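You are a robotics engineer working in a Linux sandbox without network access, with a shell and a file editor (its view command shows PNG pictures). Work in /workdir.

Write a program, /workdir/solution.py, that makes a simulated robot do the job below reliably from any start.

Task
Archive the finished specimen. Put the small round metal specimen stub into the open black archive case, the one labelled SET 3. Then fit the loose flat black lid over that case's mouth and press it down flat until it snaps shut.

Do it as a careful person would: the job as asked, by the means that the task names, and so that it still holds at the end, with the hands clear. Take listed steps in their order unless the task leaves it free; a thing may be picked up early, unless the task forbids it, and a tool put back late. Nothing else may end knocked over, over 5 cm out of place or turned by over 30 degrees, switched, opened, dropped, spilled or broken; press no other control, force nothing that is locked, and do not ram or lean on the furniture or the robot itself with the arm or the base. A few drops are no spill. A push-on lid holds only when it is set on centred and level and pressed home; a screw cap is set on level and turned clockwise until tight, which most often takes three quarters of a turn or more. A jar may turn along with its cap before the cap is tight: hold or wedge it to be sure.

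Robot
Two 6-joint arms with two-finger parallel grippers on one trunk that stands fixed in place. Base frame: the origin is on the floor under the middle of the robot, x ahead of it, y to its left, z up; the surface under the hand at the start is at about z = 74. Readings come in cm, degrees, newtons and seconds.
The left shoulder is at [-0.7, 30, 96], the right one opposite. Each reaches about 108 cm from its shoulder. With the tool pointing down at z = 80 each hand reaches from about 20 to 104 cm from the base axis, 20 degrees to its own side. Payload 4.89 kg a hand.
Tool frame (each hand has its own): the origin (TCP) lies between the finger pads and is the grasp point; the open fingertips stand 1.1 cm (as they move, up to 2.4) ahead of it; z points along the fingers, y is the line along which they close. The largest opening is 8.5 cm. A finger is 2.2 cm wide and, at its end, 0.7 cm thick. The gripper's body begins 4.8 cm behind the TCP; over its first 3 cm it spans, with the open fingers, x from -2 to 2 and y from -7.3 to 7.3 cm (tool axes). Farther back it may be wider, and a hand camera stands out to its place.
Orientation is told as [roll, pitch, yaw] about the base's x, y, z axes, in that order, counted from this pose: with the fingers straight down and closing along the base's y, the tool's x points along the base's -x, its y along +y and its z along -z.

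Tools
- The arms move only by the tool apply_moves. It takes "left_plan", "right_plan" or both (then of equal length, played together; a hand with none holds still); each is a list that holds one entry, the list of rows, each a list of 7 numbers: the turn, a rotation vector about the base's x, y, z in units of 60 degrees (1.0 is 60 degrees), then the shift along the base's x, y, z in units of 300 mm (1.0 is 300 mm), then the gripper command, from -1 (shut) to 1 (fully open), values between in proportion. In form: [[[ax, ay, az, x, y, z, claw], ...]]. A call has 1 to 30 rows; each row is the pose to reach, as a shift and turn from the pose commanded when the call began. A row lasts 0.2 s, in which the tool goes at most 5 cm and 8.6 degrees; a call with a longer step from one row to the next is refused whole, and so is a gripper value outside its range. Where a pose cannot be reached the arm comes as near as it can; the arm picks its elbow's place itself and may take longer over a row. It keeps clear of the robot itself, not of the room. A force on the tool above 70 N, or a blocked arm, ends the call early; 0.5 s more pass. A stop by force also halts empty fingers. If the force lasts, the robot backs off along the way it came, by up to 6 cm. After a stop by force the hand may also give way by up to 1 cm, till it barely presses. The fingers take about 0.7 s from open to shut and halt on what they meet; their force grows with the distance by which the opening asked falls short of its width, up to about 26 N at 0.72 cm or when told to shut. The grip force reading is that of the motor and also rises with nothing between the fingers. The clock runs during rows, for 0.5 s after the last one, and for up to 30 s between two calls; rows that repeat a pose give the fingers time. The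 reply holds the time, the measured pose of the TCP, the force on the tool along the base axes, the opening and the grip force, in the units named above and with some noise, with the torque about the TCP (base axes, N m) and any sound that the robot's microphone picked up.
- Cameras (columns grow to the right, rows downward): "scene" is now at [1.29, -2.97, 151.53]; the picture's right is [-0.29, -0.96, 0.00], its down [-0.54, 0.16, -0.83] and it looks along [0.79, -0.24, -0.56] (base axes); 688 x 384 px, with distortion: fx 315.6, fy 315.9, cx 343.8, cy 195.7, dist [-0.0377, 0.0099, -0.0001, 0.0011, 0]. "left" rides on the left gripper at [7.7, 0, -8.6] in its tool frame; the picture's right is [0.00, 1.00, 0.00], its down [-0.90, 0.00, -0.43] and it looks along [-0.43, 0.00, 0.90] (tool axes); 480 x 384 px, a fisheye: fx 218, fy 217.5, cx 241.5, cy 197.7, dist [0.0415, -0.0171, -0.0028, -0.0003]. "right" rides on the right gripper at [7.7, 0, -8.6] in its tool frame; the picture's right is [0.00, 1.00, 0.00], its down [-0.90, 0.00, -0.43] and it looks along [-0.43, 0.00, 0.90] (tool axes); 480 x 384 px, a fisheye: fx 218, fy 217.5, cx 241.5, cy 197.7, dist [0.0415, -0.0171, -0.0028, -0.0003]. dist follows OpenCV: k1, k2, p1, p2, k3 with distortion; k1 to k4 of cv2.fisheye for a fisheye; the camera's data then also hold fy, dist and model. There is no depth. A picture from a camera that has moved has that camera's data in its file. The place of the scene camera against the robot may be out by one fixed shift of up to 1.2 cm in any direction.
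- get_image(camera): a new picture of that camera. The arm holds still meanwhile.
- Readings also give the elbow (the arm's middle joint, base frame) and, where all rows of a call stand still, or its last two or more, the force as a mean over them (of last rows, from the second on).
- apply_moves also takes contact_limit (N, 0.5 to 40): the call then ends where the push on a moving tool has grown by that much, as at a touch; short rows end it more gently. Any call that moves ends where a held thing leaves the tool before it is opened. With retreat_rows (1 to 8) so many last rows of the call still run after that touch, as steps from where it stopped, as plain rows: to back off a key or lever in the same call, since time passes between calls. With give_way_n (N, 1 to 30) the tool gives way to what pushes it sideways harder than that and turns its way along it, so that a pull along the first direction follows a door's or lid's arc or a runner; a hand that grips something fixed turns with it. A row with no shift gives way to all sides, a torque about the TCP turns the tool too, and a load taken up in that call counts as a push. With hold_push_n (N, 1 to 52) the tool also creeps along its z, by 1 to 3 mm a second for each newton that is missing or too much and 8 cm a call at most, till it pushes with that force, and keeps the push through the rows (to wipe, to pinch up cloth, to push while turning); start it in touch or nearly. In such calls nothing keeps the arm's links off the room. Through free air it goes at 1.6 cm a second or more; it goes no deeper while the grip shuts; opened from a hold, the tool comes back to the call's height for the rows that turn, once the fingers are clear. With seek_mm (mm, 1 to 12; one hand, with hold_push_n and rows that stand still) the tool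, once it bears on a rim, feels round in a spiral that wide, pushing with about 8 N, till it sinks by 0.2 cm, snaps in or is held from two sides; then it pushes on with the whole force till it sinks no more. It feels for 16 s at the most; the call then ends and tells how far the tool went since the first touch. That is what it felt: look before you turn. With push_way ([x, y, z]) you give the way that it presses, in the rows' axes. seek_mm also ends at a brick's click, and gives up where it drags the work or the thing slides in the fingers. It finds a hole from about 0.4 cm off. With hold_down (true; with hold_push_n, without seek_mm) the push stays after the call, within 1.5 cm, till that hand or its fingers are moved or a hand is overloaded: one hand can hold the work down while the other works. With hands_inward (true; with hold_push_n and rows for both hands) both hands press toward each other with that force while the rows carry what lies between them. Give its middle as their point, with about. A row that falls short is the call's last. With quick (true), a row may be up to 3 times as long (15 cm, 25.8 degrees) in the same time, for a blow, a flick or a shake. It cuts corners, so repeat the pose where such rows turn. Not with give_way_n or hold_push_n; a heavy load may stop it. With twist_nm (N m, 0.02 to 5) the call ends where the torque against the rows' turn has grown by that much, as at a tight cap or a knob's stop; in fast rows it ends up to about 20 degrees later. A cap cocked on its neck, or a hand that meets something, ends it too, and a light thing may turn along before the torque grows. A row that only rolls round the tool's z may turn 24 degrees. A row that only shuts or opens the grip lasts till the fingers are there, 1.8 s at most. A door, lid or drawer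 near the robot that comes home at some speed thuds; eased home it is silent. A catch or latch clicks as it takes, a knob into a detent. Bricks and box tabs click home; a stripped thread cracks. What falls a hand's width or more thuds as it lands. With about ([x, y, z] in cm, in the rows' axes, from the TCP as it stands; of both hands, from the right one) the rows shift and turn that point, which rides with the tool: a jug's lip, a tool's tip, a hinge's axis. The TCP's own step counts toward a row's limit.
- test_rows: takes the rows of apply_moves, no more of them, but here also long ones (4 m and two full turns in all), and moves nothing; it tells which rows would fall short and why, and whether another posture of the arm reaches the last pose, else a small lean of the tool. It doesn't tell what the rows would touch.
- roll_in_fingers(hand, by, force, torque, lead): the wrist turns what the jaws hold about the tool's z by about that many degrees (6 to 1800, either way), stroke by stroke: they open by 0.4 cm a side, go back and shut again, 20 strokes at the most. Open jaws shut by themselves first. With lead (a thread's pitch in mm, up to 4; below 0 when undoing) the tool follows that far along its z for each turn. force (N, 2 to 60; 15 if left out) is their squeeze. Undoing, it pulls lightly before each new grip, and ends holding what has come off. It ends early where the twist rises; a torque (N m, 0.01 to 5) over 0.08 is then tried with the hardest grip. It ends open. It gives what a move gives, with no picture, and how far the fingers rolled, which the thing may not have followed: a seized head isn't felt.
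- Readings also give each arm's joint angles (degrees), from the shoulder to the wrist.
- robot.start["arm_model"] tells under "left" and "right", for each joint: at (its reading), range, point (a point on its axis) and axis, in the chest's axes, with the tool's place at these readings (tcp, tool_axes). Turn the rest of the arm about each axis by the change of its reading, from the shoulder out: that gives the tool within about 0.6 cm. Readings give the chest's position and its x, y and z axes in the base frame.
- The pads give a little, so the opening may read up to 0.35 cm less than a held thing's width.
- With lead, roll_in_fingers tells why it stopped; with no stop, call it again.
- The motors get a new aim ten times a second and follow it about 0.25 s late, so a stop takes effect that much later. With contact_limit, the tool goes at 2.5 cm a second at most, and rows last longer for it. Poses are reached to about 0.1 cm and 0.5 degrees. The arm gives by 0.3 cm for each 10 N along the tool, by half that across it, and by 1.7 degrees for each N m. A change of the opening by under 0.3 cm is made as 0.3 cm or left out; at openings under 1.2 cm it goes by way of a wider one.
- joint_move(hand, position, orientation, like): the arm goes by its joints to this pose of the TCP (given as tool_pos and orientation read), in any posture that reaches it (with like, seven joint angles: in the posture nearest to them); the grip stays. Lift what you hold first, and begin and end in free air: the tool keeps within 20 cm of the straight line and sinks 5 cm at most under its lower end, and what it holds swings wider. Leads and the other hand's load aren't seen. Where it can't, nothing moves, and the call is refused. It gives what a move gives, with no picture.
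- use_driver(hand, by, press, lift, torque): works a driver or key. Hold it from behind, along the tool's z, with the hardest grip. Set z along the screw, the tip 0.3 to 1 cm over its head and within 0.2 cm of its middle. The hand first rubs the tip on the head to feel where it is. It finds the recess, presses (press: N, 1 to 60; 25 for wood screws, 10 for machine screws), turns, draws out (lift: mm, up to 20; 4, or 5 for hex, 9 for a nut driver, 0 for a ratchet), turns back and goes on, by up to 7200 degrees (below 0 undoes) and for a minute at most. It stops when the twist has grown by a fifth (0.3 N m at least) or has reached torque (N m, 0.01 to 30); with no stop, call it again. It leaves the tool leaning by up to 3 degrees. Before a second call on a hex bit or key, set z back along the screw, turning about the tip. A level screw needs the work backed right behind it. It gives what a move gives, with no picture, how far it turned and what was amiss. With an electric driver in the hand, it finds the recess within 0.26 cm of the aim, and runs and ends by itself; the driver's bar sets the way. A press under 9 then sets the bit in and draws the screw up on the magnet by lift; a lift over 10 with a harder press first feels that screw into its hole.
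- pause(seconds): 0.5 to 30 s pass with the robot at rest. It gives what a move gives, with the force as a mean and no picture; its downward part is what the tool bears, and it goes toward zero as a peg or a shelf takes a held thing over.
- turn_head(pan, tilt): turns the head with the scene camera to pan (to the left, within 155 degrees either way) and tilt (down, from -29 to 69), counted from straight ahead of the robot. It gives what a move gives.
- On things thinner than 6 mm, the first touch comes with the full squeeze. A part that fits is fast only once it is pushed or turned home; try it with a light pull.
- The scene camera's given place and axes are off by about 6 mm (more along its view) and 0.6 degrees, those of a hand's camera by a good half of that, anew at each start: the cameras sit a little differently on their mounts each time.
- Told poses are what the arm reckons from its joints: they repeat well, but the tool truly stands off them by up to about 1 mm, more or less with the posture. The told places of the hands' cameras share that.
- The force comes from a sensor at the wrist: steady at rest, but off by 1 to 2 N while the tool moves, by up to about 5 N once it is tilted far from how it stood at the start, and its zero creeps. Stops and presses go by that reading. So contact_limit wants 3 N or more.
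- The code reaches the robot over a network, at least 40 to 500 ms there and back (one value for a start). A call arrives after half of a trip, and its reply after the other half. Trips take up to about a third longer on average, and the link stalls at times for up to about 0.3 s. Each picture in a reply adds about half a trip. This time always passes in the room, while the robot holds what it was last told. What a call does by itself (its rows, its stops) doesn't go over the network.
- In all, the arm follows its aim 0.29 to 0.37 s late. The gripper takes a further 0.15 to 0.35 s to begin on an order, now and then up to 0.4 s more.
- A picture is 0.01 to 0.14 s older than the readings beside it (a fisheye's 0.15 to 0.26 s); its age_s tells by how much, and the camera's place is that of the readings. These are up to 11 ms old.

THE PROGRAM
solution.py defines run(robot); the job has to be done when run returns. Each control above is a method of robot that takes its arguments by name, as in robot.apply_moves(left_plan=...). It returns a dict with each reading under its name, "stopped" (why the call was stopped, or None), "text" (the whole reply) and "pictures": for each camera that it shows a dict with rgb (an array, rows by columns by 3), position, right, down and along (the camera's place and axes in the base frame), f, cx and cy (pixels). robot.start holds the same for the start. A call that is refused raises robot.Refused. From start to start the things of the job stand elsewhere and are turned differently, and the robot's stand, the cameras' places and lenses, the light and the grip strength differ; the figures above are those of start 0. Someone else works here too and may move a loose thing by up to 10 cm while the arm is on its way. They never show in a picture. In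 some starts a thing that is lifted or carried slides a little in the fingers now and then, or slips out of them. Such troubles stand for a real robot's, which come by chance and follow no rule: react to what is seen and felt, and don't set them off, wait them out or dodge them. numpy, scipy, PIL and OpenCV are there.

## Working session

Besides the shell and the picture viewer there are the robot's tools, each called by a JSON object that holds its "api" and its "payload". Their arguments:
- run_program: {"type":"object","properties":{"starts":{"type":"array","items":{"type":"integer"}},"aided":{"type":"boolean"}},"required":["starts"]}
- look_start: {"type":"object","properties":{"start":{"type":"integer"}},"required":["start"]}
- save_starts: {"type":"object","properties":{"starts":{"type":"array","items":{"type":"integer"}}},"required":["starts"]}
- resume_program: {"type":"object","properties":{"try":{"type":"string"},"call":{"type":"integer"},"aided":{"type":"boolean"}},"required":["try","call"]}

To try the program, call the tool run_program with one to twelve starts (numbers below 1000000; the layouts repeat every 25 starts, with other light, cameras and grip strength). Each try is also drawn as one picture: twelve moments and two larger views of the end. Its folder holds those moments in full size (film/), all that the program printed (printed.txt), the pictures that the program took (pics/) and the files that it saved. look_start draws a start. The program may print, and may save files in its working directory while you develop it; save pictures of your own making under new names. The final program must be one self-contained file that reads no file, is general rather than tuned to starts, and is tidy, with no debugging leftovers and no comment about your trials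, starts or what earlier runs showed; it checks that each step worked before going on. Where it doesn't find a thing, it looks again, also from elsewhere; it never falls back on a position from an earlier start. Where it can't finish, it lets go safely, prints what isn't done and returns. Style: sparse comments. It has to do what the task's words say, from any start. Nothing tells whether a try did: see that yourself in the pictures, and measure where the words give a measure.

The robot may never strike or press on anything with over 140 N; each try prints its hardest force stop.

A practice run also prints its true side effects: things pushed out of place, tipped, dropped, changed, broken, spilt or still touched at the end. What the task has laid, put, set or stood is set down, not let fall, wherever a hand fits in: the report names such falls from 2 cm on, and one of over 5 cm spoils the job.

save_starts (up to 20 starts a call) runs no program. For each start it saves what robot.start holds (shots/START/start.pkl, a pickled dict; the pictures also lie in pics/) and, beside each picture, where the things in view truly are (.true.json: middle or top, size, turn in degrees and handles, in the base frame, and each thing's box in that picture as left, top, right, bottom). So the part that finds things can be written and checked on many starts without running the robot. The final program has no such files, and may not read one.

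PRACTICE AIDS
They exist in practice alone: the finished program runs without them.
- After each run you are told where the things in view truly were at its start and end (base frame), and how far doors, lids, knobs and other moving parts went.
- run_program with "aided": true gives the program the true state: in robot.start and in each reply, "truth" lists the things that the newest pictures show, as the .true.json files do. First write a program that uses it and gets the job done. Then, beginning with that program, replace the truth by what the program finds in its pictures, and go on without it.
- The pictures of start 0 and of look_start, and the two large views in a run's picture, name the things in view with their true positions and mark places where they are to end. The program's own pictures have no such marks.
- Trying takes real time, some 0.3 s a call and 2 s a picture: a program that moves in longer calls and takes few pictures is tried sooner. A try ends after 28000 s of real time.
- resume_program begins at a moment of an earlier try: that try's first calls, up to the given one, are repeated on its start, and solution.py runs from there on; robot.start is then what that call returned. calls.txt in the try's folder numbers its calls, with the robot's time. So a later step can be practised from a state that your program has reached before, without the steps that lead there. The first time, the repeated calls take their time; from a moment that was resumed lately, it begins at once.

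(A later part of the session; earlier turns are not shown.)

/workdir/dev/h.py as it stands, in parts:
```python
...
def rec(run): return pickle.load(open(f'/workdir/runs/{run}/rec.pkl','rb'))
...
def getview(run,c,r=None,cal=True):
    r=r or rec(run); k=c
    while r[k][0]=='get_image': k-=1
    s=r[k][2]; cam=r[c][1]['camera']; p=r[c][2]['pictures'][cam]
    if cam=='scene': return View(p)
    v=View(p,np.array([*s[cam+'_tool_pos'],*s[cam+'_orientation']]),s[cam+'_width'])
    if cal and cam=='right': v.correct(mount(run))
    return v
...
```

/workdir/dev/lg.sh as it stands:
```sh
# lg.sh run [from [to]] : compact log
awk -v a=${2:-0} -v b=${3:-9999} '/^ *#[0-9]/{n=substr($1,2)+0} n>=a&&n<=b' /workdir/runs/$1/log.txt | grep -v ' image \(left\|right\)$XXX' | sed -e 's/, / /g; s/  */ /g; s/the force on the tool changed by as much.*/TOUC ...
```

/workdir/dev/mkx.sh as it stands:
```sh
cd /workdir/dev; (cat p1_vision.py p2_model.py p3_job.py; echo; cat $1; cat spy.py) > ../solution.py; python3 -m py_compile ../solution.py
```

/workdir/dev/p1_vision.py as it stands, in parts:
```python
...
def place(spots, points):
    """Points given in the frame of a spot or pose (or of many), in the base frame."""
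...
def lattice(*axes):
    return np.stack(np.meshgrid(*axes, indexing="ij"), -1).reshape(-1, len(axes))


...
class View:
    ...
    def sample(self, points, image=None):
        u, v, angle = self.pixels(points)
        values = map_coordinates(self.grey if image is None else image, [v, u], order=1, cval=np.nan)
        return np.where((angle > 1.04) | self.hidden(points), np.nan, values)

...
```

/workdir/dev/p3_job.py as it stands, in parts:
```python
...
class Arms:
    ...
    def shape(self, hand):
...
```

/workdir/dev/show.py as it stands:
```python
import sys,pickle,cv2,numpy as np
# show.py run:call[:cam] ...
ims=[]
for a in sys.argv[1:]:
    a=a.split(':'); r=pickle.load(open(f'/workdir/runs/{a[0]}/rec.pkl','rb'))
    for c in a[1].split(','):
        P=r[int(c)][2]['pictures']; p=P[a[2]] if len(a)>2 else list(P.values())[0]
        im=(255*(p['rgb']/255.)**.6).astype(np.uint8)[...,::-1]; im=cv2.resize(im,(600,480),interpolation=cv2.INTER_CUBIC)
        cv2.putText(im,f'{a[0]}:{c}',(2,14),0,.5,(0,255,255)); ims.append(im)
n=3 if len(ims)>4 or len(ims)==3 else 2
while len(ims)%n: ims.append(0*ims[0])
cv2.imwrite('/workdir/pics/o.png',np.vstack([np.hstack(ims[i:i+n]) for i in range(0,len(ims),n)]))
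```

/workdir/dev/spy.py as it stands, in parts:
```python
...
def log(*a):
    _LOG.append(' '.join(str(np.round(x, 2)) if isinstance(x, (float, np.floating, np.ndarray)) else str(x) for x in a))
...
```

{"api": "run_program", "payload": {"starts": [1,5,7]}}

```text
start 1: the program ran to its end; ended at 202 s after 97 calls; force stops 0; side effects: none; picture: runs/034_start1/film.png
truly, at the start (base frame, cm): specimen stub middle [76.8, 12.2, 74.9], turned 97.0 degrees; slide archive case middle [73.0, -26.3, 83.2], turned 84.0 degrees; sputter coater lid middle [62.8, -59.5, 115.4], turned to -0.0 degrees (shut 0.0, open 88.0); sputter coater power switch middle [44.3, -50.0, 88.5], turned to -0.0 degrees (shut 0.0, open 36.0); sputter coater timer knob middle [44.7, -62.0, 88.0], turned to 0.0 degrees (shut 0.0, open 180.0)
truly, at the end (base frame, cm): specimen stub middle [79.2, -25.8, 75.5], turned -10.0 degrees; slide archive case middle [72.9, -26.4, 83.2], turned 84.0 degrees; slide archive case lid middle [72.9, -26.4, 92.7], turned -96.0 degrees; slide archive case lid middle [75.0, -14.2, 92.7], turned -90.0 degrees; sputter coater lid middle [62.8, -59.5, 115.4], turned to -0.0 degrees (shut 0.0, open 88.0); slide archive case lid middle [75.0, -6.0, 92.7], turned -90.0 degrees; sputter coater power switch middle [44.3, -50.0, 88.5], turned to -0.0 degrees (shut 0.0, open 36.0); slide archive case middle [75.0, -14.2, 83.2], turned -90.0 degrees; printed sheet middle [59.0, 32.0, 74.0], its own corners [[49.7, 17.0, 74.1], [71.2, 19.2, 74.0], [68.3, 47.0, 74.0], [46.8, 44.7, 74.0]], 100% lying open; ring binder middle [69.0, 4.5, 88.5], turned -90.0 degrees; filament box middle [54.0, -10.0, 75.7], turned 0.0 degrees; slide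 archive case middle [75.0, -6.0, 83.2], turned -90.0 degrees
truly, parts that move: sputter coater lid turns from 0 (shut) to 88 (open) degrees: -0 at the start, -0 to -0 on the way, -0 at the end; sputter coater power switch turns from 0 (shut) to 36 (open) degrees: -0 at the start, -0 to -0 on the way, -0 at the end; sputter coater timer knob turns from 0 (shut) to 180 (open) degrees: 0 at the start, 0 to 0 on the way, 0 at the end; plastic tower top drawer slides from 0 (shut) to 260 (open) mm: 0 at the start, 0 to 0 on the way, 0 at the end; sputter coater pump button slides from 0 (shut) to 3 (open) mm: -0 at the start, -0 to -0 on the way, -0 at the end; sputter coater coat button slides from 0 (shut) to 3 (open) mm: -0 at the start, -0 to -0 on the way, -0 at the end
Done: the stub is in the case and the lid has snapped shut.

start 5: the program ran to its end; ended at 879 s after 368 calls; force stops 0; side effects: none; picture: runs/034_start5/film.png
truly, at the start (base frame, cm): specimen stub middle [67.7, 17.4, 74.9], turned -62.0 degrees; slide archive case middle [82.4, -24.1, 83.2], turned 84.0 degrees; sputter coater lid middle [67.8, -54.5, 115.4], turned to -0.0 degrees (shut 0.0, open 88.0); sputter coater power switch middle [49.3, -45.0, 88.5], turned to -0.0 degrees (shut 0.0, open 36.0); ring binder middle [74.0, 9.5, 88.5], turned -90.0 degrees; slide archive case lid middle [80.0, -1.0, 92.7], turned -90.0 degrees; sputter coater timer knob middle [49.7, -57.0, 88.0], turned to 0.0 degrees (shut 0.0, open 180.0); sputter coater pump button middle [41.8, -48.0, 80.7], slid to -0.0 (shut 0.0, open 0.3); slide archive case lid middle [80.0, -9.2, 92.7], turned -90.0 degrees; slide archive case lid middle [59.0, -5.0, 77.8], turned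 -90.0 degrees
truly, at the end (base frame, cm): slide archive case middle [82.4, -24.1, 83.2], turned 84.0 degrees; slide archive case lid middle [80.0, -9.2, 92.7], turned -90.0 degrees; sputter coater lid middle [67.8, -54.5, 115.4], turned to -0.0 degrees (shut 0.0, open 88.0); slide archive case lid middle [80.0, -1.0, 92.7], turned -90.0 degrees; sputter coater power switch middle [49.3, -45.0, 88.5], turned to -0.0 degrees (shut 0.0, open 36.0); slide archive case middle [80.0, -9.2, 83.2], turned -90.0 degrees; printed sheet middle [64.0, 37.0, 74.0], its own corners [[54.7, 22.0, 74.1], [76.2, 24.3, 74.0], [73.3, 52.0, 74.0], [51.8, 49.7, 74.0]], 100% lying open; slide archive case lid middle [59.0, -5.0, 77.8], turned -90.0 degrees; ring binder middle [74.0, 9.5, 88.5], turned -90.0 degrees; filament box middle [59.0, -5.0, 75.7], turned 0.0 degrees; slide archive case middle [80.0, -1.0, 83.2], turned -90.0 degrees
truly, parts that move: sputter coater lid turns from 0 (shut) to 88 (open) degrees: -0 at the start, -0 to -0 on the way, -0 at the end; sputter coater power switch turns from 0 (shut) to 36 (open) degrees: -0 at the start, -0 to -0 on the way, -0 at the end; sputter coater timer knob turns from 0 (shut) to 180 (open) degrees: 0 at the start, 0 to 0 on the way, 0 at the end; sputter coater pump button slides from 0 (shut) to 3 (open) mm: -0 at the start, -0 to -0 on the way, -0 at the end; plastic tower top drawer slides from 0 (shut) to 260 (open) mm: 0 at the start, 0 to 0 on the way, 0 at the end
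Trouble: the stub slipped out of the right hand.
Trouble: the stub was not found.
Trouble: the stub was not found.
Trouble: the stub was not found.
Trouble: the stub was not found.
Trouble: the stub was not found.
Trouble: the stub was not found.
Trouble: no hand can get at the stub.
Trouble: no hand can get at the stub.
Trouble: the stub was not found.
Trouble: the stub was not found.
Trouble: the stub was not found.
Not done: the stub is not in the case.
Not done: the lid is not fitted.

start 7: the program ran to its end; ended at 185 s after 98 calls; force stops 0; side effects: none; picture: runs/034_start7/film.png
truly, at the start (base frame, cm): specimen stub middle [87.8, 14.5, 74.9], turned 127.0 degrees; slide archive case middle [67.2, -27.0, 83.2], turned -119.0 degrees; sputter coater lid middle [67.8, -59.5, 115.4], turned to -0.0 degrees (shut 0.0, open 88.0); sputter coater power switch middle [49.3, -50.0, 88.5], turned to -0.0 degrees (shut 0.0, open 36.0); sputter coater timer knob middle [49.7, -62.0, 88.0], turned to 0.0 degrees (shut 0.0, open 180.0); ring binder middle [74.0, 4.5, 88.5], turned -90.0 degrees; sputter coater pump button middle [41.8, -53.0, 80.7], slid to -0.0 (shut 0.0, open 0.3)
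truly, at the end (base frame, cm): specimen stub middle [69.5, -26.3, 75.5], turned -71.0 degrees; slide archive case middle [67.2, -27.1, 83.2], turned -119.0 degrees; slide archive case lid middle [67.2, -27.1, 92.7], turned -119.0 degrees; slide archive case lid middle [80.0, -14.2, 92.7], turned -90.0 degrees; sputter coater lid middle [67.8, -59.5, 115.4], turned to -0.0 degrees (shut 0.0, open 88.0); slide archive case lid middle [80.0, -6.0, 92.7], turned -90.0 degrees; sputter coater power switch middle [49.3, -50.0, 88.5], turned to -0.0 degrees (shut 0.0, open 36.0); slide archive case middle [80.0, -14.2, 83.2], turned -90.0 degrees; printed sheet middle [64.0, 32.0, 74.0], its own corners [[54.7, 17.0, 74.1], [76.2, 19.3, 74.0], [73.3, 47.0, 74.0], [51.8, 44.7, 74.0]], 100% lying open; ring binder middle [74.0, 4.5, 88.5], turned -90.0 degrees; filament box middle [59.0, -10.0, 75.7], turned 0.0 degrees; slide archive case middle [80.0, -6.0, 83.2], turned -90.0 degrees
truly, parts that move: sputter coater lid turns from 0 (shut) to 88 (open) degrees: -0 at the start, -0 to -0 on the way, -0 at the end; sputter coater power switch turns from 0 (shut) to 36 (open) degrees: -0 at the start, -0 to -0 on the way, -0 at the end; sputter coater timer knob turns from 0 (shut) to 180 (open) degrees: 0 at the start, 0 to 0 on the way, 0 at the end; sputter coater pump button slides from 0 (shut) to 3 (open) mm: -0 at the start, -0 to -0 on the way, -0 at the end; sputter coater coat button slides from 0 (shut) to 3 (open) mm: -0 at the start, -0 to -0 on the way, -0 at the end; plastic tower top drawer slides from 0 (shut) to 260 (open) mm: 0 at the start, 0 to 0 on the way, 0 at the end
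Done: the stub is in the case and the lid has snapped shut.
```

```bash
cd /workdir/dev; python3 sm.py 034 | cut -c1-400; sh lg.sh 034_start5 24 62 | grep -v 'image'; ls /workdir/runs/034_start5
```

```text
034_start1 seat [ 0.03 0.04 0.01 -0. -0. 0.11]; seat [ 0.03 -0. 0.16 0.2 0. 0.11]; snap 20.0
034_start5 SLIP#47 r 12.2s 59cm stub [18.03 5.96 97.26]; !the stub was not found; !the stub was not found; !the stub was not found; !the stub was not found; !the stub was not found; !the stub was not found; !no hand can get at the stub; !no hand can get at the stub; !the stub was not found; !the stub was not found; !the stub was not found
034_start7 seat [ 0.01 -0. 0.02 0.1 -0.1 0.06]; seat [ 0.02 -0.02 0.14 -0.1 0. 0.06]; snap 35.1
 #24 t54.2 l [67.72 20.06 82.4] [-0.1 -19.8 -89.7] w5.24 g0.1 F[0.5 1.1 0.0] 
ring [67.81 17.32 74.9 ] [ 0.05 0.47 -0.07]
 #26 t55.9 l [67.78 19.0 80.14] [-0.1 -20.0 -90.2] w5.24 g0.0 F[0.2 0.6 0.1] 
 #27 t58.7 l [67.83 17.77 76.76] [-0.1 -20.2 -90.2] w5.24 g0.0 F[0.0 1.8 0.2] CL 
 #28 t60.6 l [67.85 17.78 76.77] [0.2 -20.2 -90.3] w2.44 g34.8 F[0.8 1.1 0.4] 
 #29 t61.8 l [67.76 17.81 78.28] [0.0 -19.6 -89.8] w2.44 g35.3 F[0.3 0.8 -0.3] 
 #30 t63.6 l [57.19 18.35 78.29] [0.0 -20.2 -90.1] w2.4 g34.5 F[0.6 1.5 0.0] 
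 #31 t66.6 l [57.2 18.33 77.02] [0.0 -20.2 -90.1] w2.4 g34.5 F[0.3 1.1 0.4] CL row 11  TOUCH
 #32 t68.3 pause r [61.25 -21.09 115.98] [0.1 0.1 -0.2] w8.52 g0.1 F[-0.3 -0.6 -0.1] ['seconds'] 
 #33 t69.9 l [57.2 18.33 77.02] [0.0 -20.2 -90.1] w4.4 g0.0 F[0.2 1.1 -0.1] 
 #34 t71.5 l [57.2 20.44 82.65] [0.0 -20.2 -90.1] w4.4 g0.0 F[0.2 1.2 -0.7] 
 #35 t77.3 l [61.13 44.8 114.0] [0.1 0.1 0.3] w4.4 g0.0 F[-0.3 0.1 0.3] 
 #36 t79.1 r [61.24 -21.09 115.99] [0.1 0.1 -0.2] w5.24 g0.0 F[-0.1 -0.5 -0.1] 
 #37 t83.9 r [54.71 17.91 82.35] [0.1 -20.0 -0.3] w5.24 g0.1 F[0.3 -0.1 -0.4] 
ring [57.22 17.9 74.9 ] [ 0.17 -0.19 -0.47]
 #39 t85.4 r [55.49 17.8 80.18] [0.2 -20.0 0.2] w5.24 g0.0 F[0.2 0.3 -0.6] 
 #40 t88.3 r [56.78 17.97 76.75] [-0.4 -20.1 0.3] w5.24 g0.0 F[0.6 0.1 -0.7] CL 
 #41 t90.1 r [56.78 17.97 76.75] [-0.3 -20.1 0.3] w2.44 g34.8 F[0.6 0.2 -0.6] 
 #42 t91.3 r [56.79 17.87 78.31] [0.1 -19.9 -0.3] w2.44 g35.2 F[0.1 0.4 -1.0] 
insertion [ 80.75 -24.55 91.98 12. -8. -96.25]
 #43 t93.3 r [56.79 17.88 78.31] [0.2 -20.0 -0.3] w2.44 g34.8 F[0.2 0.4 -0.9] 
 #44 t95.7 r [57.14 0.88 82.82] [-0.1 -19.7 -0.1] w2.36 g34.8 F[0.0 0.4 -1.0] 
 #45 t98.8 r [66.95 -20.84 82.89] [0.0 -20.4 -48.1] w2.36 g34.3 F[0.3 0.1 -0.1] 
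 #46 t100.1 r [66.83 -20.78 82.85] [0.2 -20.0 -48.2] w2.36 g34.2 F[0.3 0.4 -0.3] 
 #47 t102.3 r [66.94 -20.85 99.15] [-0.2 -19.7 -48.0] w0.0 g27.9 F[0.4 0.1 -0.3] row 7  the held thing left the tool; the commanded pose is now the measured one thud
 #48 t104.0 pause r [66.94 -20.84 99.13] [-0.2 -19.8 -48.0] w0.0 g28.1 F[0.3 0.1 -0.4] ['seconds'] 
LOST stub [18.03 5.96 97.26]
MISHAP the stub slipped out of the right hand
 #49 t107.9 r [85.35 -24.43 105.41] [0.0 0.1 -6.2] w0.0 g28.0 F[-0.4 -0.4 -0.2] 
 #50 t110.1 r [85.35 -24.44 105.43] [0.0 0.0 -6.2] w8.52 g0.1 F[-0.2 -0.7 -0.1] 
into [ 82.37 -24.16 92.4 -0. 0. -6.29]
 #52 t111.7 r [85.37 -24.53 104.41] [0.0 0.1 -6.2] w8.52 g0.1 F[-0.3 -0.2 0.4] 
into [ 82.43 -24.14 92.4 0. -0. -6.3 ]
 #54 t113.3 r [85.39 -24.45 106.33] [0.0 0.0 -6.2] w8.52 g0.1 F[-0.5 -0.2 -0.4] 
into [ 82.39 -24.13 92.4 0. 0. -6.28]
 #56 t117.1 r [61.23 -5.16 116.05] [-0.3 -0.2 -0.1] w8.52 g0.1 F[0.2 -0.3 0.0] 
 #58 t119.8 r [71.2 -20.14 115.97] [0.3 0.0 -0.1] w8.52 g0.1 F[-0.5 0.1 0.2] 
find lid [59.2 -5.16 0.04] 78.1 0.72
 #60 t122.9 r [67.25 -21.19 100.05] [0.3 -0.1 -0.1] w8.52 g0.1 F[-0.2 -0.2 0.0] 
spot stub None 0.0
 #62 t128.2 r [63.19 -23.12 111.95] [-0.3 0.2 0.2] w8.52 g0.0 F[-0.7 -0.4 -0.7] 
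calls.txt
film
film.png
log.txt
pics
printed.txt
rec.pkl
solution.py
```

```bash
cd /workdir/dev; python3 show.py 034_start5:51,53,59,61,63,57; grep -n 'spot stub' /workdir/runs/034_start5/log.txt | grep -v None | awk '{print $3,$4,$5,$6,$7}' | sort | uniq -c | sort -k1nr | head -30
```

```text
      1 [ 70.77 -11.01 74.9 ]
      1 [ 70.81 -11.03 74.9 ]
      1 [ 70.88 -10.93 74.9 ]
      1 [ 70.93 -10.99 74.9 ]
      1 [ 75.34 -17.8 74.9 ]
      1 [63.31 -1.62 74.9 ] 0.11
      1 [63.59 -1.57 74.9 ] 0.1
      1 [67.68 17.57 74.9 ] 0.86
      1 [68.37 -4.16 74.9 ] 0.18
      1 [68.39 -4.17 74.9 ] 0.23
      1 [68.4 -4.1 74.9] 0.17 
      1 [68.4 -4.13 74.9 ] 0.16
      1 [68.43 -4.2 74.9 ] 0.13
      1 [68.44 -4.16 74.9 ] 0.1
      1 [68.45 -4.21 74.9 ] 0.15
      1 [68.47 -4.17 74.9 ] 0.14
      1 [68.68 -4.06 74.9 ] 0.1
      1 [83.85 -4.42 93.9 ] 0.11
      1 [84.23 -6.21 93.9 ] 0.11
      1 [85.5 -4.9 93.9] 0.16 
      1 [85.91 -4.87 93.9 ] 0.12
      1 [85.94 -5.02 93.9 ] 0.11
```

View /workdir/pics/o.png

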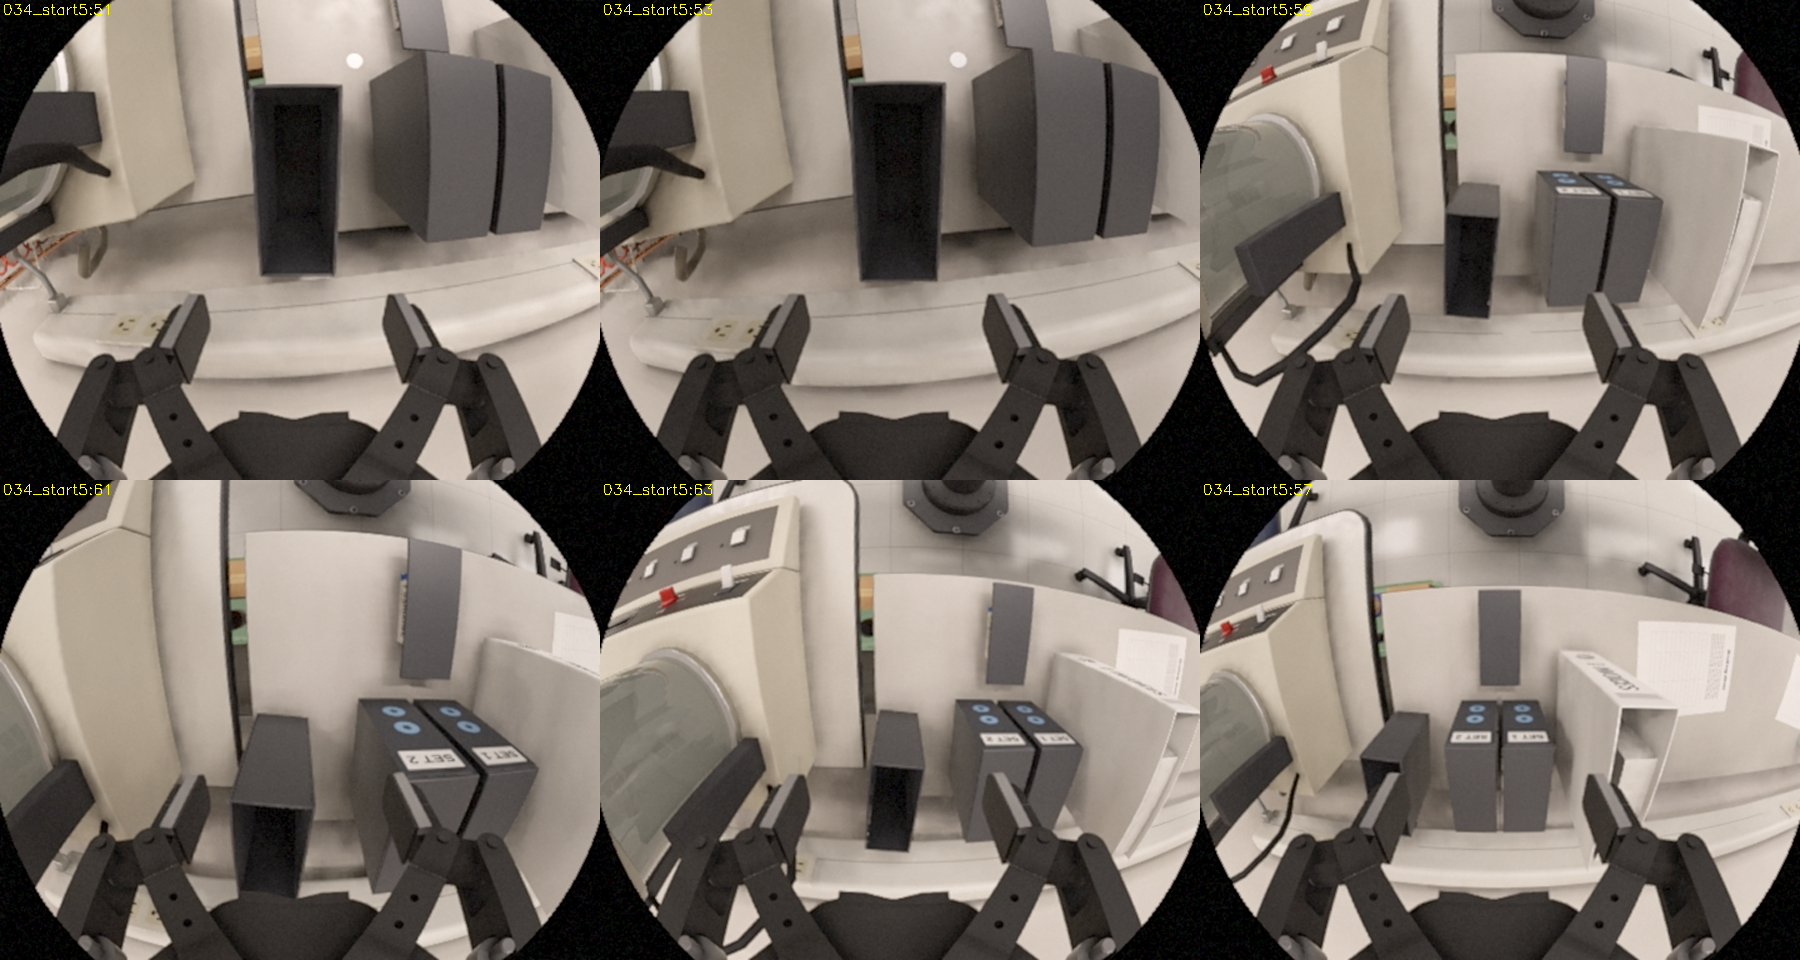

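```bash
cd /workdir/dev; cat > t39.py <<'E'
from h import *
run='034_start5'; r=rec(run); ims=[]; b=np.array([49.,-27,0])
for c in (51,53,55,57,59,61,63,65):
    if r[c][0]!='get_image': continue
    v=getview(run,c,r)
    xs,ys=np.arange(30,0,-0.1),np.arange(20,-2,-0.1)
    P=place(b,lattice(xs,ys,[75.3])).reshape(len(xs),len(ys),3)
    im=np.nan_to_num(v.sample(P)); im=((im-np.median(im))*3+128).clip(0,255).astype(np.uint8); cv2.putText(im,str(c),(2,14),0,.5,255); ims.append(im)
cv2.imwrite('/workdir/pics/o.png',np.hstack(ims))
E
python3 t39.py; ls /workdir/runs/034_start5/film; python3 - <<'E'
import pickle
r=pickle.load(open('/workdir/runs/034_start5/rec.pkl','rb'))
for c in range(46,64):
    if r[c][2].get('heard'): print(c,r[c][2]['heard'])
print(r[47][2]['text'][:900])
E
```

```text
00_0s.png
01_34s.png
02_61s.png
03_102s.png
04_139s.png
05_205s.png
06_262s.png
07_376s.png
08_470s.png
09_663s.png
10_778s.png
11_879s.png
47 thud
time_s: 102.3
left_tool_pos: [61.14, 44.79, 113.99]
left_orientation: [0.1, 0.1, 0.2]
left_contact_force: [-0.4, -0.4, 0.1]
left_wrist_torque: [0.06, -0.05, 0.0]
left_width: 4.4
left_gripper_force: 0.1
left_joint angles: [-16.9, 6.0, 0.0, 84.1, 90.0, 90.2, -16.6]
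left_elbow: [10.41, 42.58, 138.3]
right_tool_pos: [66.94, -20.85, 99.15]
right_orientation: [-0.2, -19.7, -48.0]
right_contact_force: [0.4, 0.1, -0.3]
right_wrist_torque: [0.0, 0.04, -0.05]
right_width: 0.0
right_gripper_force: 27.9
right_joint angles: [13.7, 20.1, 0.0, 93.4, 123.0, 107.4, 60.3]
right_elbow: [19.99, -37.91, 135.9]
right joints allow a turn about the tool's z of: [110.0, -230.0]
chest position: [0.01, 0.01, 96.0]
chest axes: [[1.0, 0.0, 0.0], [0.0, 1.0, 0.0], [0.0, 0.0, 1.0]]
head pan, tilt: [12.4, 36.3]
heard: thud
stopped in row 7 (right hand): the held thing left the tool; the commanded pose is now the measure
```

View /workdir/pics/o.png

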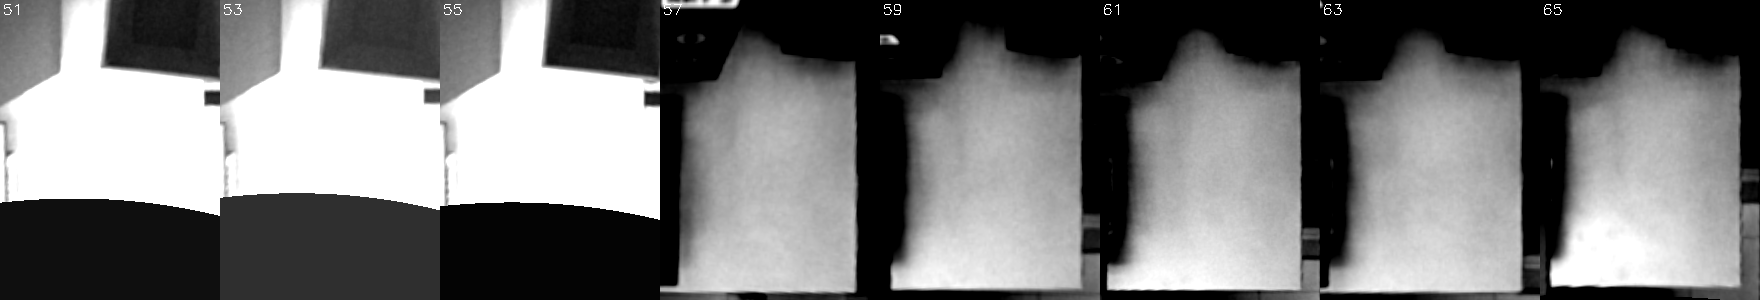

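```bash
cd /workdir/runs/034_start5/film; python3 -c "
import cv2,numpy as np
ims=[cv2.imread(f) for f in ('03_102s.png','04_139s.png')]
print(ims[0].shape)
cv2.imwrite('/workdir/pics/o.png',np.hstack([cv2.resize(i,None,fx=900/i.shape[1],fy=900/i.shape[1]) for i in ims]))"
```

```text
(400, 640, 3)
```

View /workdir/pics/o.png

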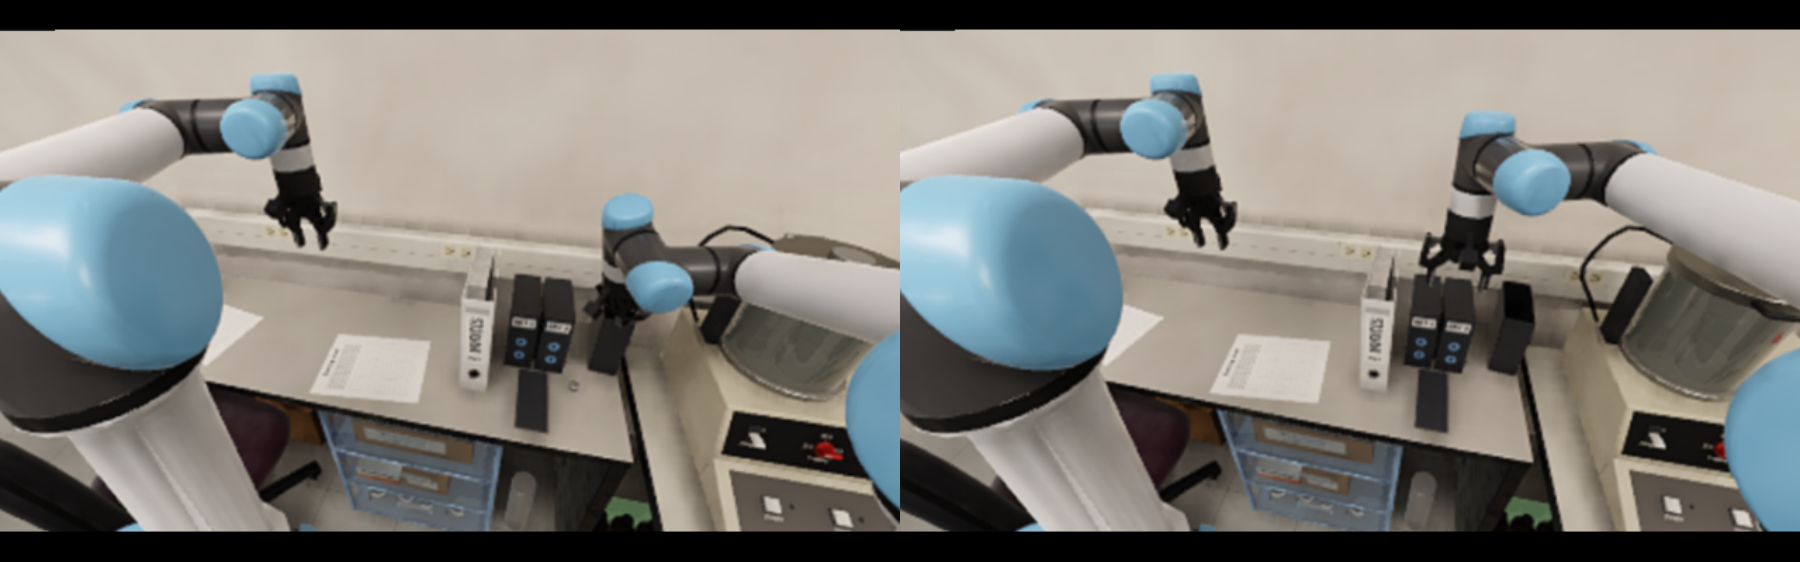

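```bash
cd /workdir/dev; cat > t39.py <<'E'
from h import *
run='034_start5'; r=rec(run); ims=[]; b=np.array([49.,-27,0])
for c in (7,57,9,59,61):
    v=getview(run,c,r)
    xs,ys=np.arange(44,0,-0.08),np.arange(34,6,-0.08)
    P=place(b,lattice(xs,ys,[75.3])).reshape(len(xs),len(ys),3)
    im=np.nan_to_num(v.sample(P)); im=(255*(im/255)**.6).astype(np.uint8); cv2.putText(im,str(c),(2,14),0,.5,255); ims.append(im)
cv2.imwrite('/workdir/pics/o.png',np.hstack(ims))
E
python3 t39.py
```

```text
Traceback (most recent call last):
  File "/workdir/dev/t39.py", line 4, in <module>
    v=getview(run,c,r)
  File "/workdir/dev/h.py", line 13, in getview
    s=r[k][2]; cam=r[c][1]['camera']; p=r[c][2]['pictures'][cam]
                   ~~~~~~~^^^^^^^^^^
KeyError: 'camera'
```

View /workdir/pics/o.png

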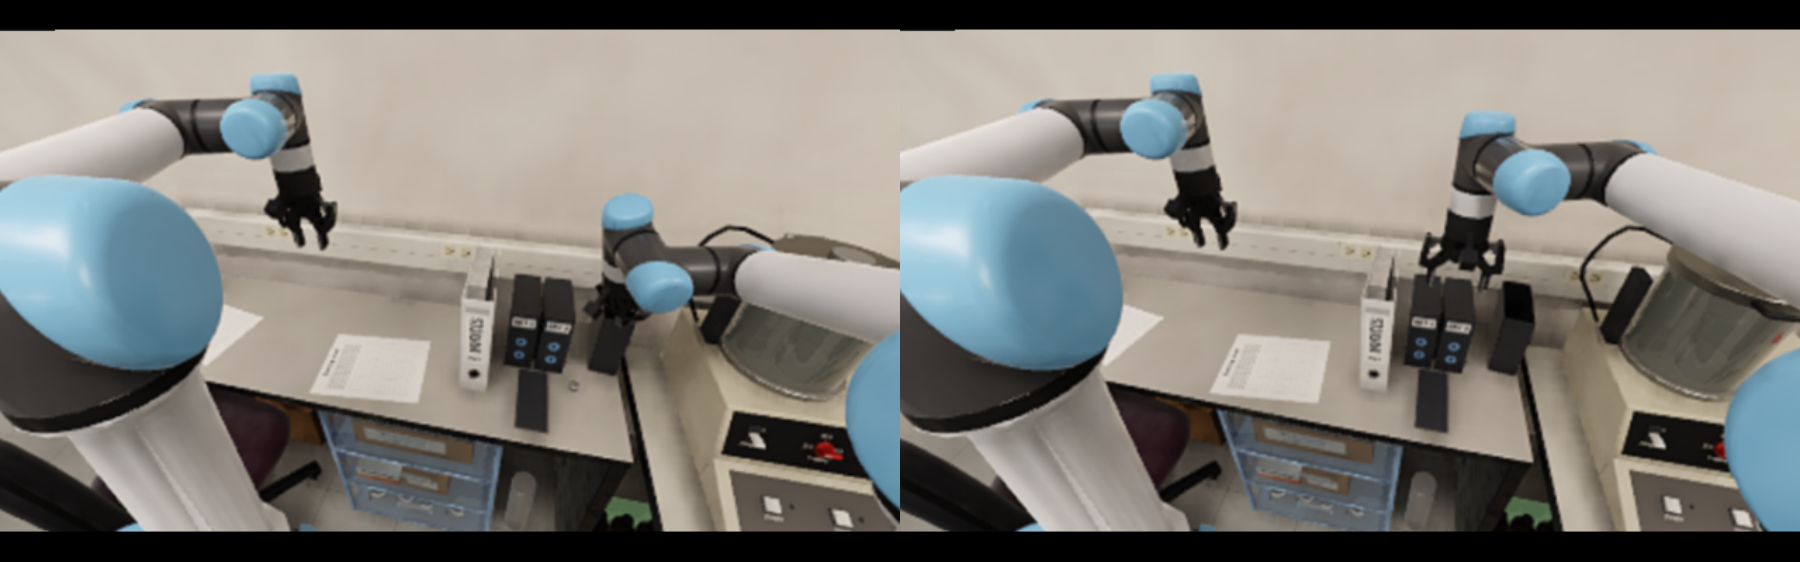

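```bash
cd /workdir/dev; grep image /workdir/runs/034_start5/log.txt | head -8 | tr '\n' ' '; sed -i 's/(7,57,9,59,61)/(8,57,10,59,61)/' t39.py; python3 t39.py
```

```text
   #1 image scene    #2 image left    #3 image right    #6 image left    #8 image right    #10 image right    #12 image right    #15 image right 
```

View /workdir/pics/o.png

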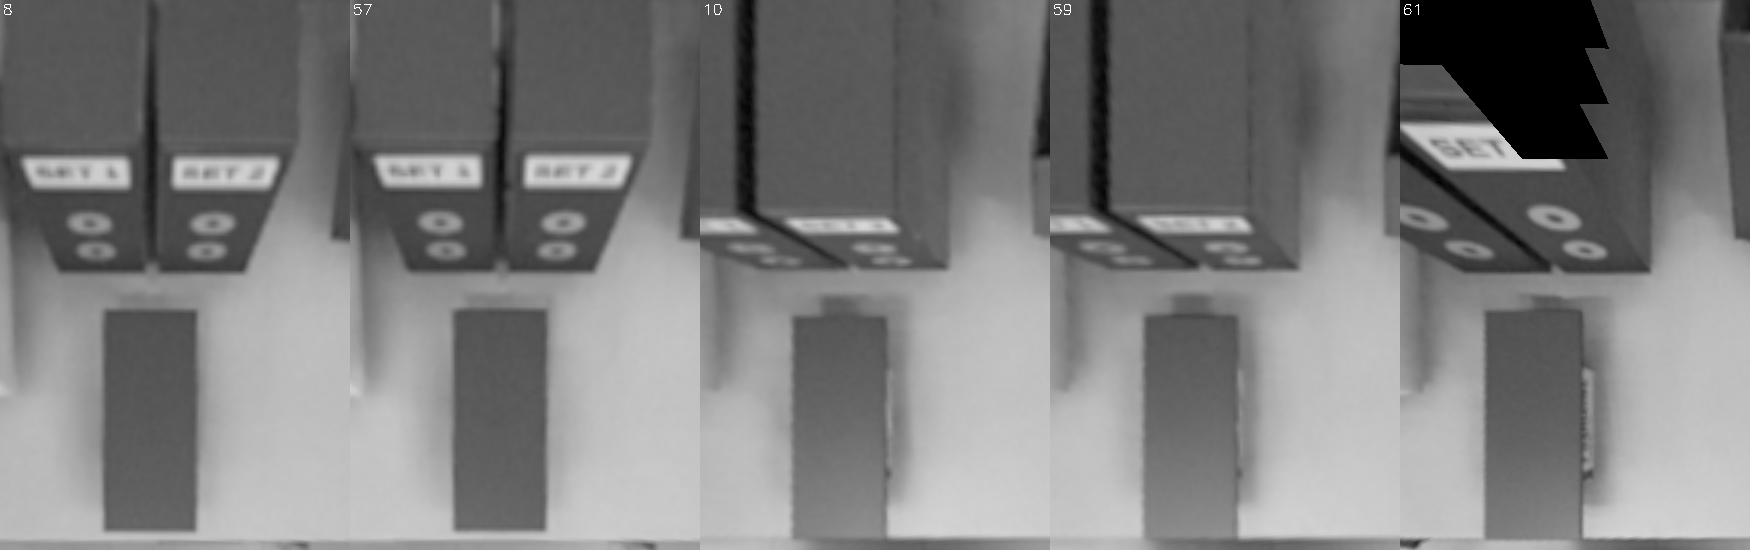

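```bash
cd /workdir/dev; sed -i 's/(8,57,10,59,61)/(12,51,53,55,57)/; s/np.arange(34,6,-0.08)/np.arange(26,-2,-0.08)/; s/np.arange(44,0,-0.08)/np.arange(32,4,-0.08)/' t39.py; python3 t39.py
```

```text
(no output)
```

View /workdir/pics/o.png

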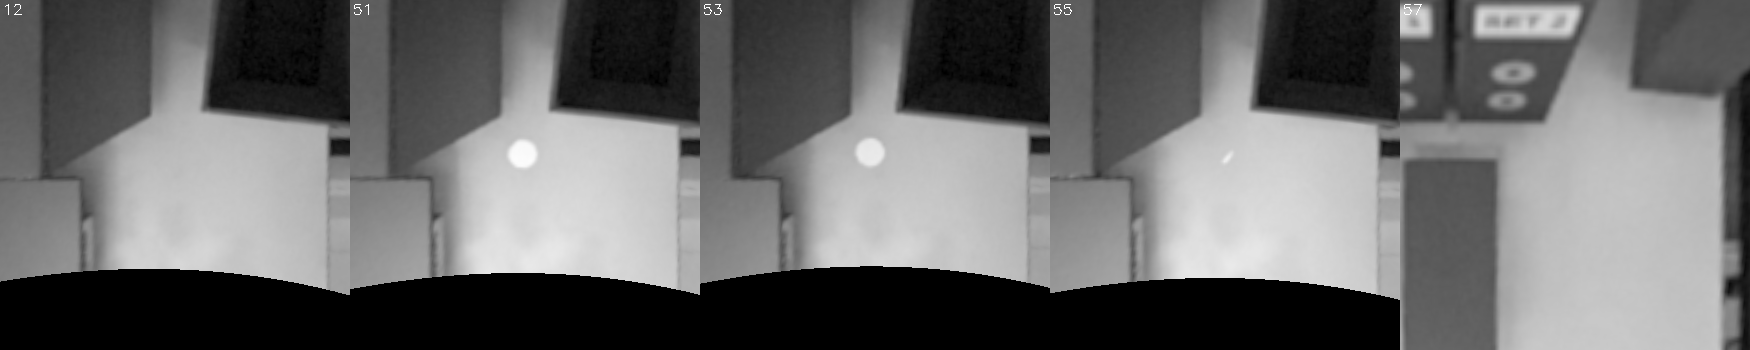

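```bash
cd /workdir/dev; cat > x7.py <<'E'
def run(robot):
    def tr(g):
        return [{k:t[k] for k in t if k in ('centre','tilt','turn')} for t in g.get("truth",[]) if t["name"].endswith("stub")]
    print(tr(robot.start))
    for i in range(8):
        g=robot.get_image(camera="right"); print(g.get("time_s"),tr(g))
        robot.pause(seconds=2.0)
E
sh mkx.sh x7.py
```

```text
(no output)
```

{"api": "resume_program", "payload": {"try": "034_start5", "call": 47, "aided": true}}

```text
start 5: the program ran to its end; ended at 127 s after 16 calls; force stops 0; side effects: none; picture: runs/035_start5/film.png
truly, at the start (base frame, cm): specimen stub middle [67.7, 17.4, 74.9], turned -62.0 degrees; slide archive case middle [82.4, -24.1, 83.2], turned 84.0 degrees; sputter coater lid middle [67.8, -54.5, 115.4], turned to -0.0 degrees (shut 0.0, open 88.0); sputter coater power switch middle [49.3, -45.0, 88.5], turned to -0.0 degrees (shut 0.0, open 36.0); ring binder middle [74.0, 9.5, 88.5], turned -90.0 degrees; slide archive case lid middle [80.0, -1.0, 92.7], turned -90.0 degrees; sputter coater timer knob middle [49.7, -57.0, 88.0], turned to 0.0 degrees (shut 0.0, open 180.0); sputter coater pump button middle [41.8, -48.0, 80.7], slid to -0.0 (shut 0.0, open 0.3); slide archive case lid middle [80.0, -9.2, 92.7], turned -90.0 degrees; slide archive case lid middle [59.0, -5.0, 77.8], turned -90.0 degrees
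truly, at the end (base frame, cm): specimen stub middle [76.9, -14.7, 72.4], turned 100.0 degrees; slide archive case middle [82.4, -24.1, 83.2], turned 84.0 degrees; slide archive case lid middle [80.0, -9.2, 92.7], turned -90.0 degrees; slide archive case middle [80.0, -9.2, 83.2], turned -90.0 degrees; slide archive case lid middle [80.0, -1.0, 92.7], turned -90.0 degrees; slide archive case lid middle [59.0, -5.0, 77.8], turned -90.0 degrees; slide archive case middle [80.0, -1.0, 83.2], turned -90.0 degrees; filament box middle [59.0, -5.0, 75.7], turned 0.0 degrees; sputter coater power switch middle [49.3, -45.0, 88.5], turned to -0.0 degrees (shut 0.0, open 36.0); ring binder middle [74.0, 9.5, 88.5], turned -90.0 degrees; sputter coater lid middle [67.8, -54.5, 115.4], turned to -0.0 degrees (shut 0.0, open 88.0); printed sheet middle [64.0, 37.0, 74.0], its own corners [[54.7, 22.0, 74.1], [76.2, 24.3, 74.0], [73.3, 52.0, 74.0], [51.8, 49.7, 74.0]], 100% lying open; sputter coater pump button middle [41.8, -48.0, 80.7], slid to -0.0 (shut 0.0, open 0.3); sputter coater timer knob middle [49.7, -57.0, 88.0], turned to 0.0 degrees (shut 0.0, open 180.0)
truly, parts that move: sputter coater lid turns from 0 (shut) to 88 (open) degrees: -0 at the start, -0 to -0 on the way, -0 at the end; sputter coater power switch turns from 0 (shut) to 36 (open) degrees: -0 at the start, -0 to -0 on the way, -0 at the end; sputter coater timer knob turns from 0 (shut) to 180 (open) degrees: 0 at the start, 0 to 0 on the way, 0 at the end; sputter coater pump button slides from 0 (shut) to 3 (open) mm: -0 at the start, -0 to -0 on the way, -0 at the end; plastic tower top drawer slides from 0 (shut) to 260 (open) mm: 0 at the start, 0 to 0 on the way, 0 at the end
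[{'centre': [67.4, -15.6, 74.7], 'tilt': 180}]
None [{'centre': [67.3, -15.3, 74.6], 'tilt': 180}]
None [{'centre': [67.8, -15.0, 73.1], 'tilt': 179}]
None [{'centre': [68.3, -14.6, 73.1], 'tilt': 179}]
None [{'centre': [68.6, -14.3, 73.1], 'tilt': 179}]
None [{'centre': [68.7, -14.1, 72.3], 'tilt': 179}]
None [{'centre': [69.3, -13.9, 72.4], 'tilt': 148}]
None [{'centre': [71.8, -14.1, 72.3], 'tilt': 148}]
None [{'centre': [74.4, -14.4, 72.4], 'tilt': 148}]
```

```bash
cd /workdir/dev; cat > t40.py <<'E'
import glob,re,numpy as np
for d in sorted(glob.glob('/workdir/runs/0[123]*_start*')):
    try: L=open(d+'/log.txt').read().split('\n')
    except: continue
    seq=None; out=[]
    for l in L:
        m=re.match(r'\s+#(\d+) t([\d.]+) (\w*) ([lr]) \[(.*?)\] \[(.*?)\] w([\d.]+) g([\d.-]+)',l)
        if not m or m[3]: continue
        w=float(m[7]); g=float(m[8]); t=float(m[2]); z=eval(m[5])[2]
        if seq is None:
            if g>15 and 1.5<w<3.3: seq=[(0,w)]; t0=t; hand=m[4]; pitch=eval(m[6])[1]
        elif m[4]==hand:
            if g>15 and w>1.4:
                if abs(w-seq[-1][1])>0.015: seq.append((round(t-t0,1),w))
            else:
                slip='left the tool' in l
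                if slip or len(seq)>1: out.append(f'{hand}{pitch:.0f} '+' '.join(f'{a}:{b}' for a,b in seq)+(f' SLIP {t-t0:.1f} z{z:.0f}' if slip else f' end {t-t0:.1f}'))
                seq=None
    if out: print(d.split('/')[-1].replace('_start','.'),' | '.join(out))
E
python3 t40.py
```

```text
018.11 r-20 0:2.41 12.3:2.37 end 19.8
018.5 l-10 0:2.44 SLIP 3.7 z79
019.2 l-20 0:2.43 SLIP 4.6 z79 | r0 0:2.43 SLIP 18.0 z89
019.5 r-10 0:2.44 SLIP 4.5 z86
021.22 r-30 0:2.44 5.3:2.4 end 10.6
022.10 r0 0:2.44 14.8:2.41 end 21.5
022.13 r-10 0:2.44 SLIP 9.9 z100 | r0 0:2.48 SLIP 8.8 z100
022.2 r-0 0:2.48 6.4:2.43 SLIP 17.5 z89
022.5 r-10 0:2.44 12.8:2.4 end 20.6
024.10 l-20 0:2.44 SLIP 2.8 z78 | r-20 0:2.44 SLIP 5.6 z83 | r-20 0:2.44 SLIP 10.8 z88 | r-10 0:2.44 SLIP 15.1 z99
024.5 l-20 0:2.44 3.1:2.4 end 9.5 | r-20 0:2.44 10.4:2.4 end 22.2
027.10 l-0 0:2.49 SLIP 10.6 z79
028.5 r-20 0:2.44 4.5:2.36 SLIP 8.3 z83
029.10 r-30 0:2.44 SLIP 11.6 z99
029.13 l-30 0:2.44 5.3:2.39 end 11.5 | r-20 0:2.44 SLIP 4.0 z82 | r-20 0:2.44 SLIP 16.9 z94
029.2 r-20 0:2.43 SLIP 4.0 z82
029.5 r-20 0:2.44 SLIP 3.9 z81 | r-20 0:2.44 SLIP 12.6 z99
031.22 r-30 0:2.44 SLIP 7.0 z83
031.5 r-30 0:2.44 SLIP 4.6 z83
034.5 l-20 0:2.44 3.0:2.4 end 9.3 | r-20 0:2.44 5.6:2.36 SLIP 12.2 z99
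```

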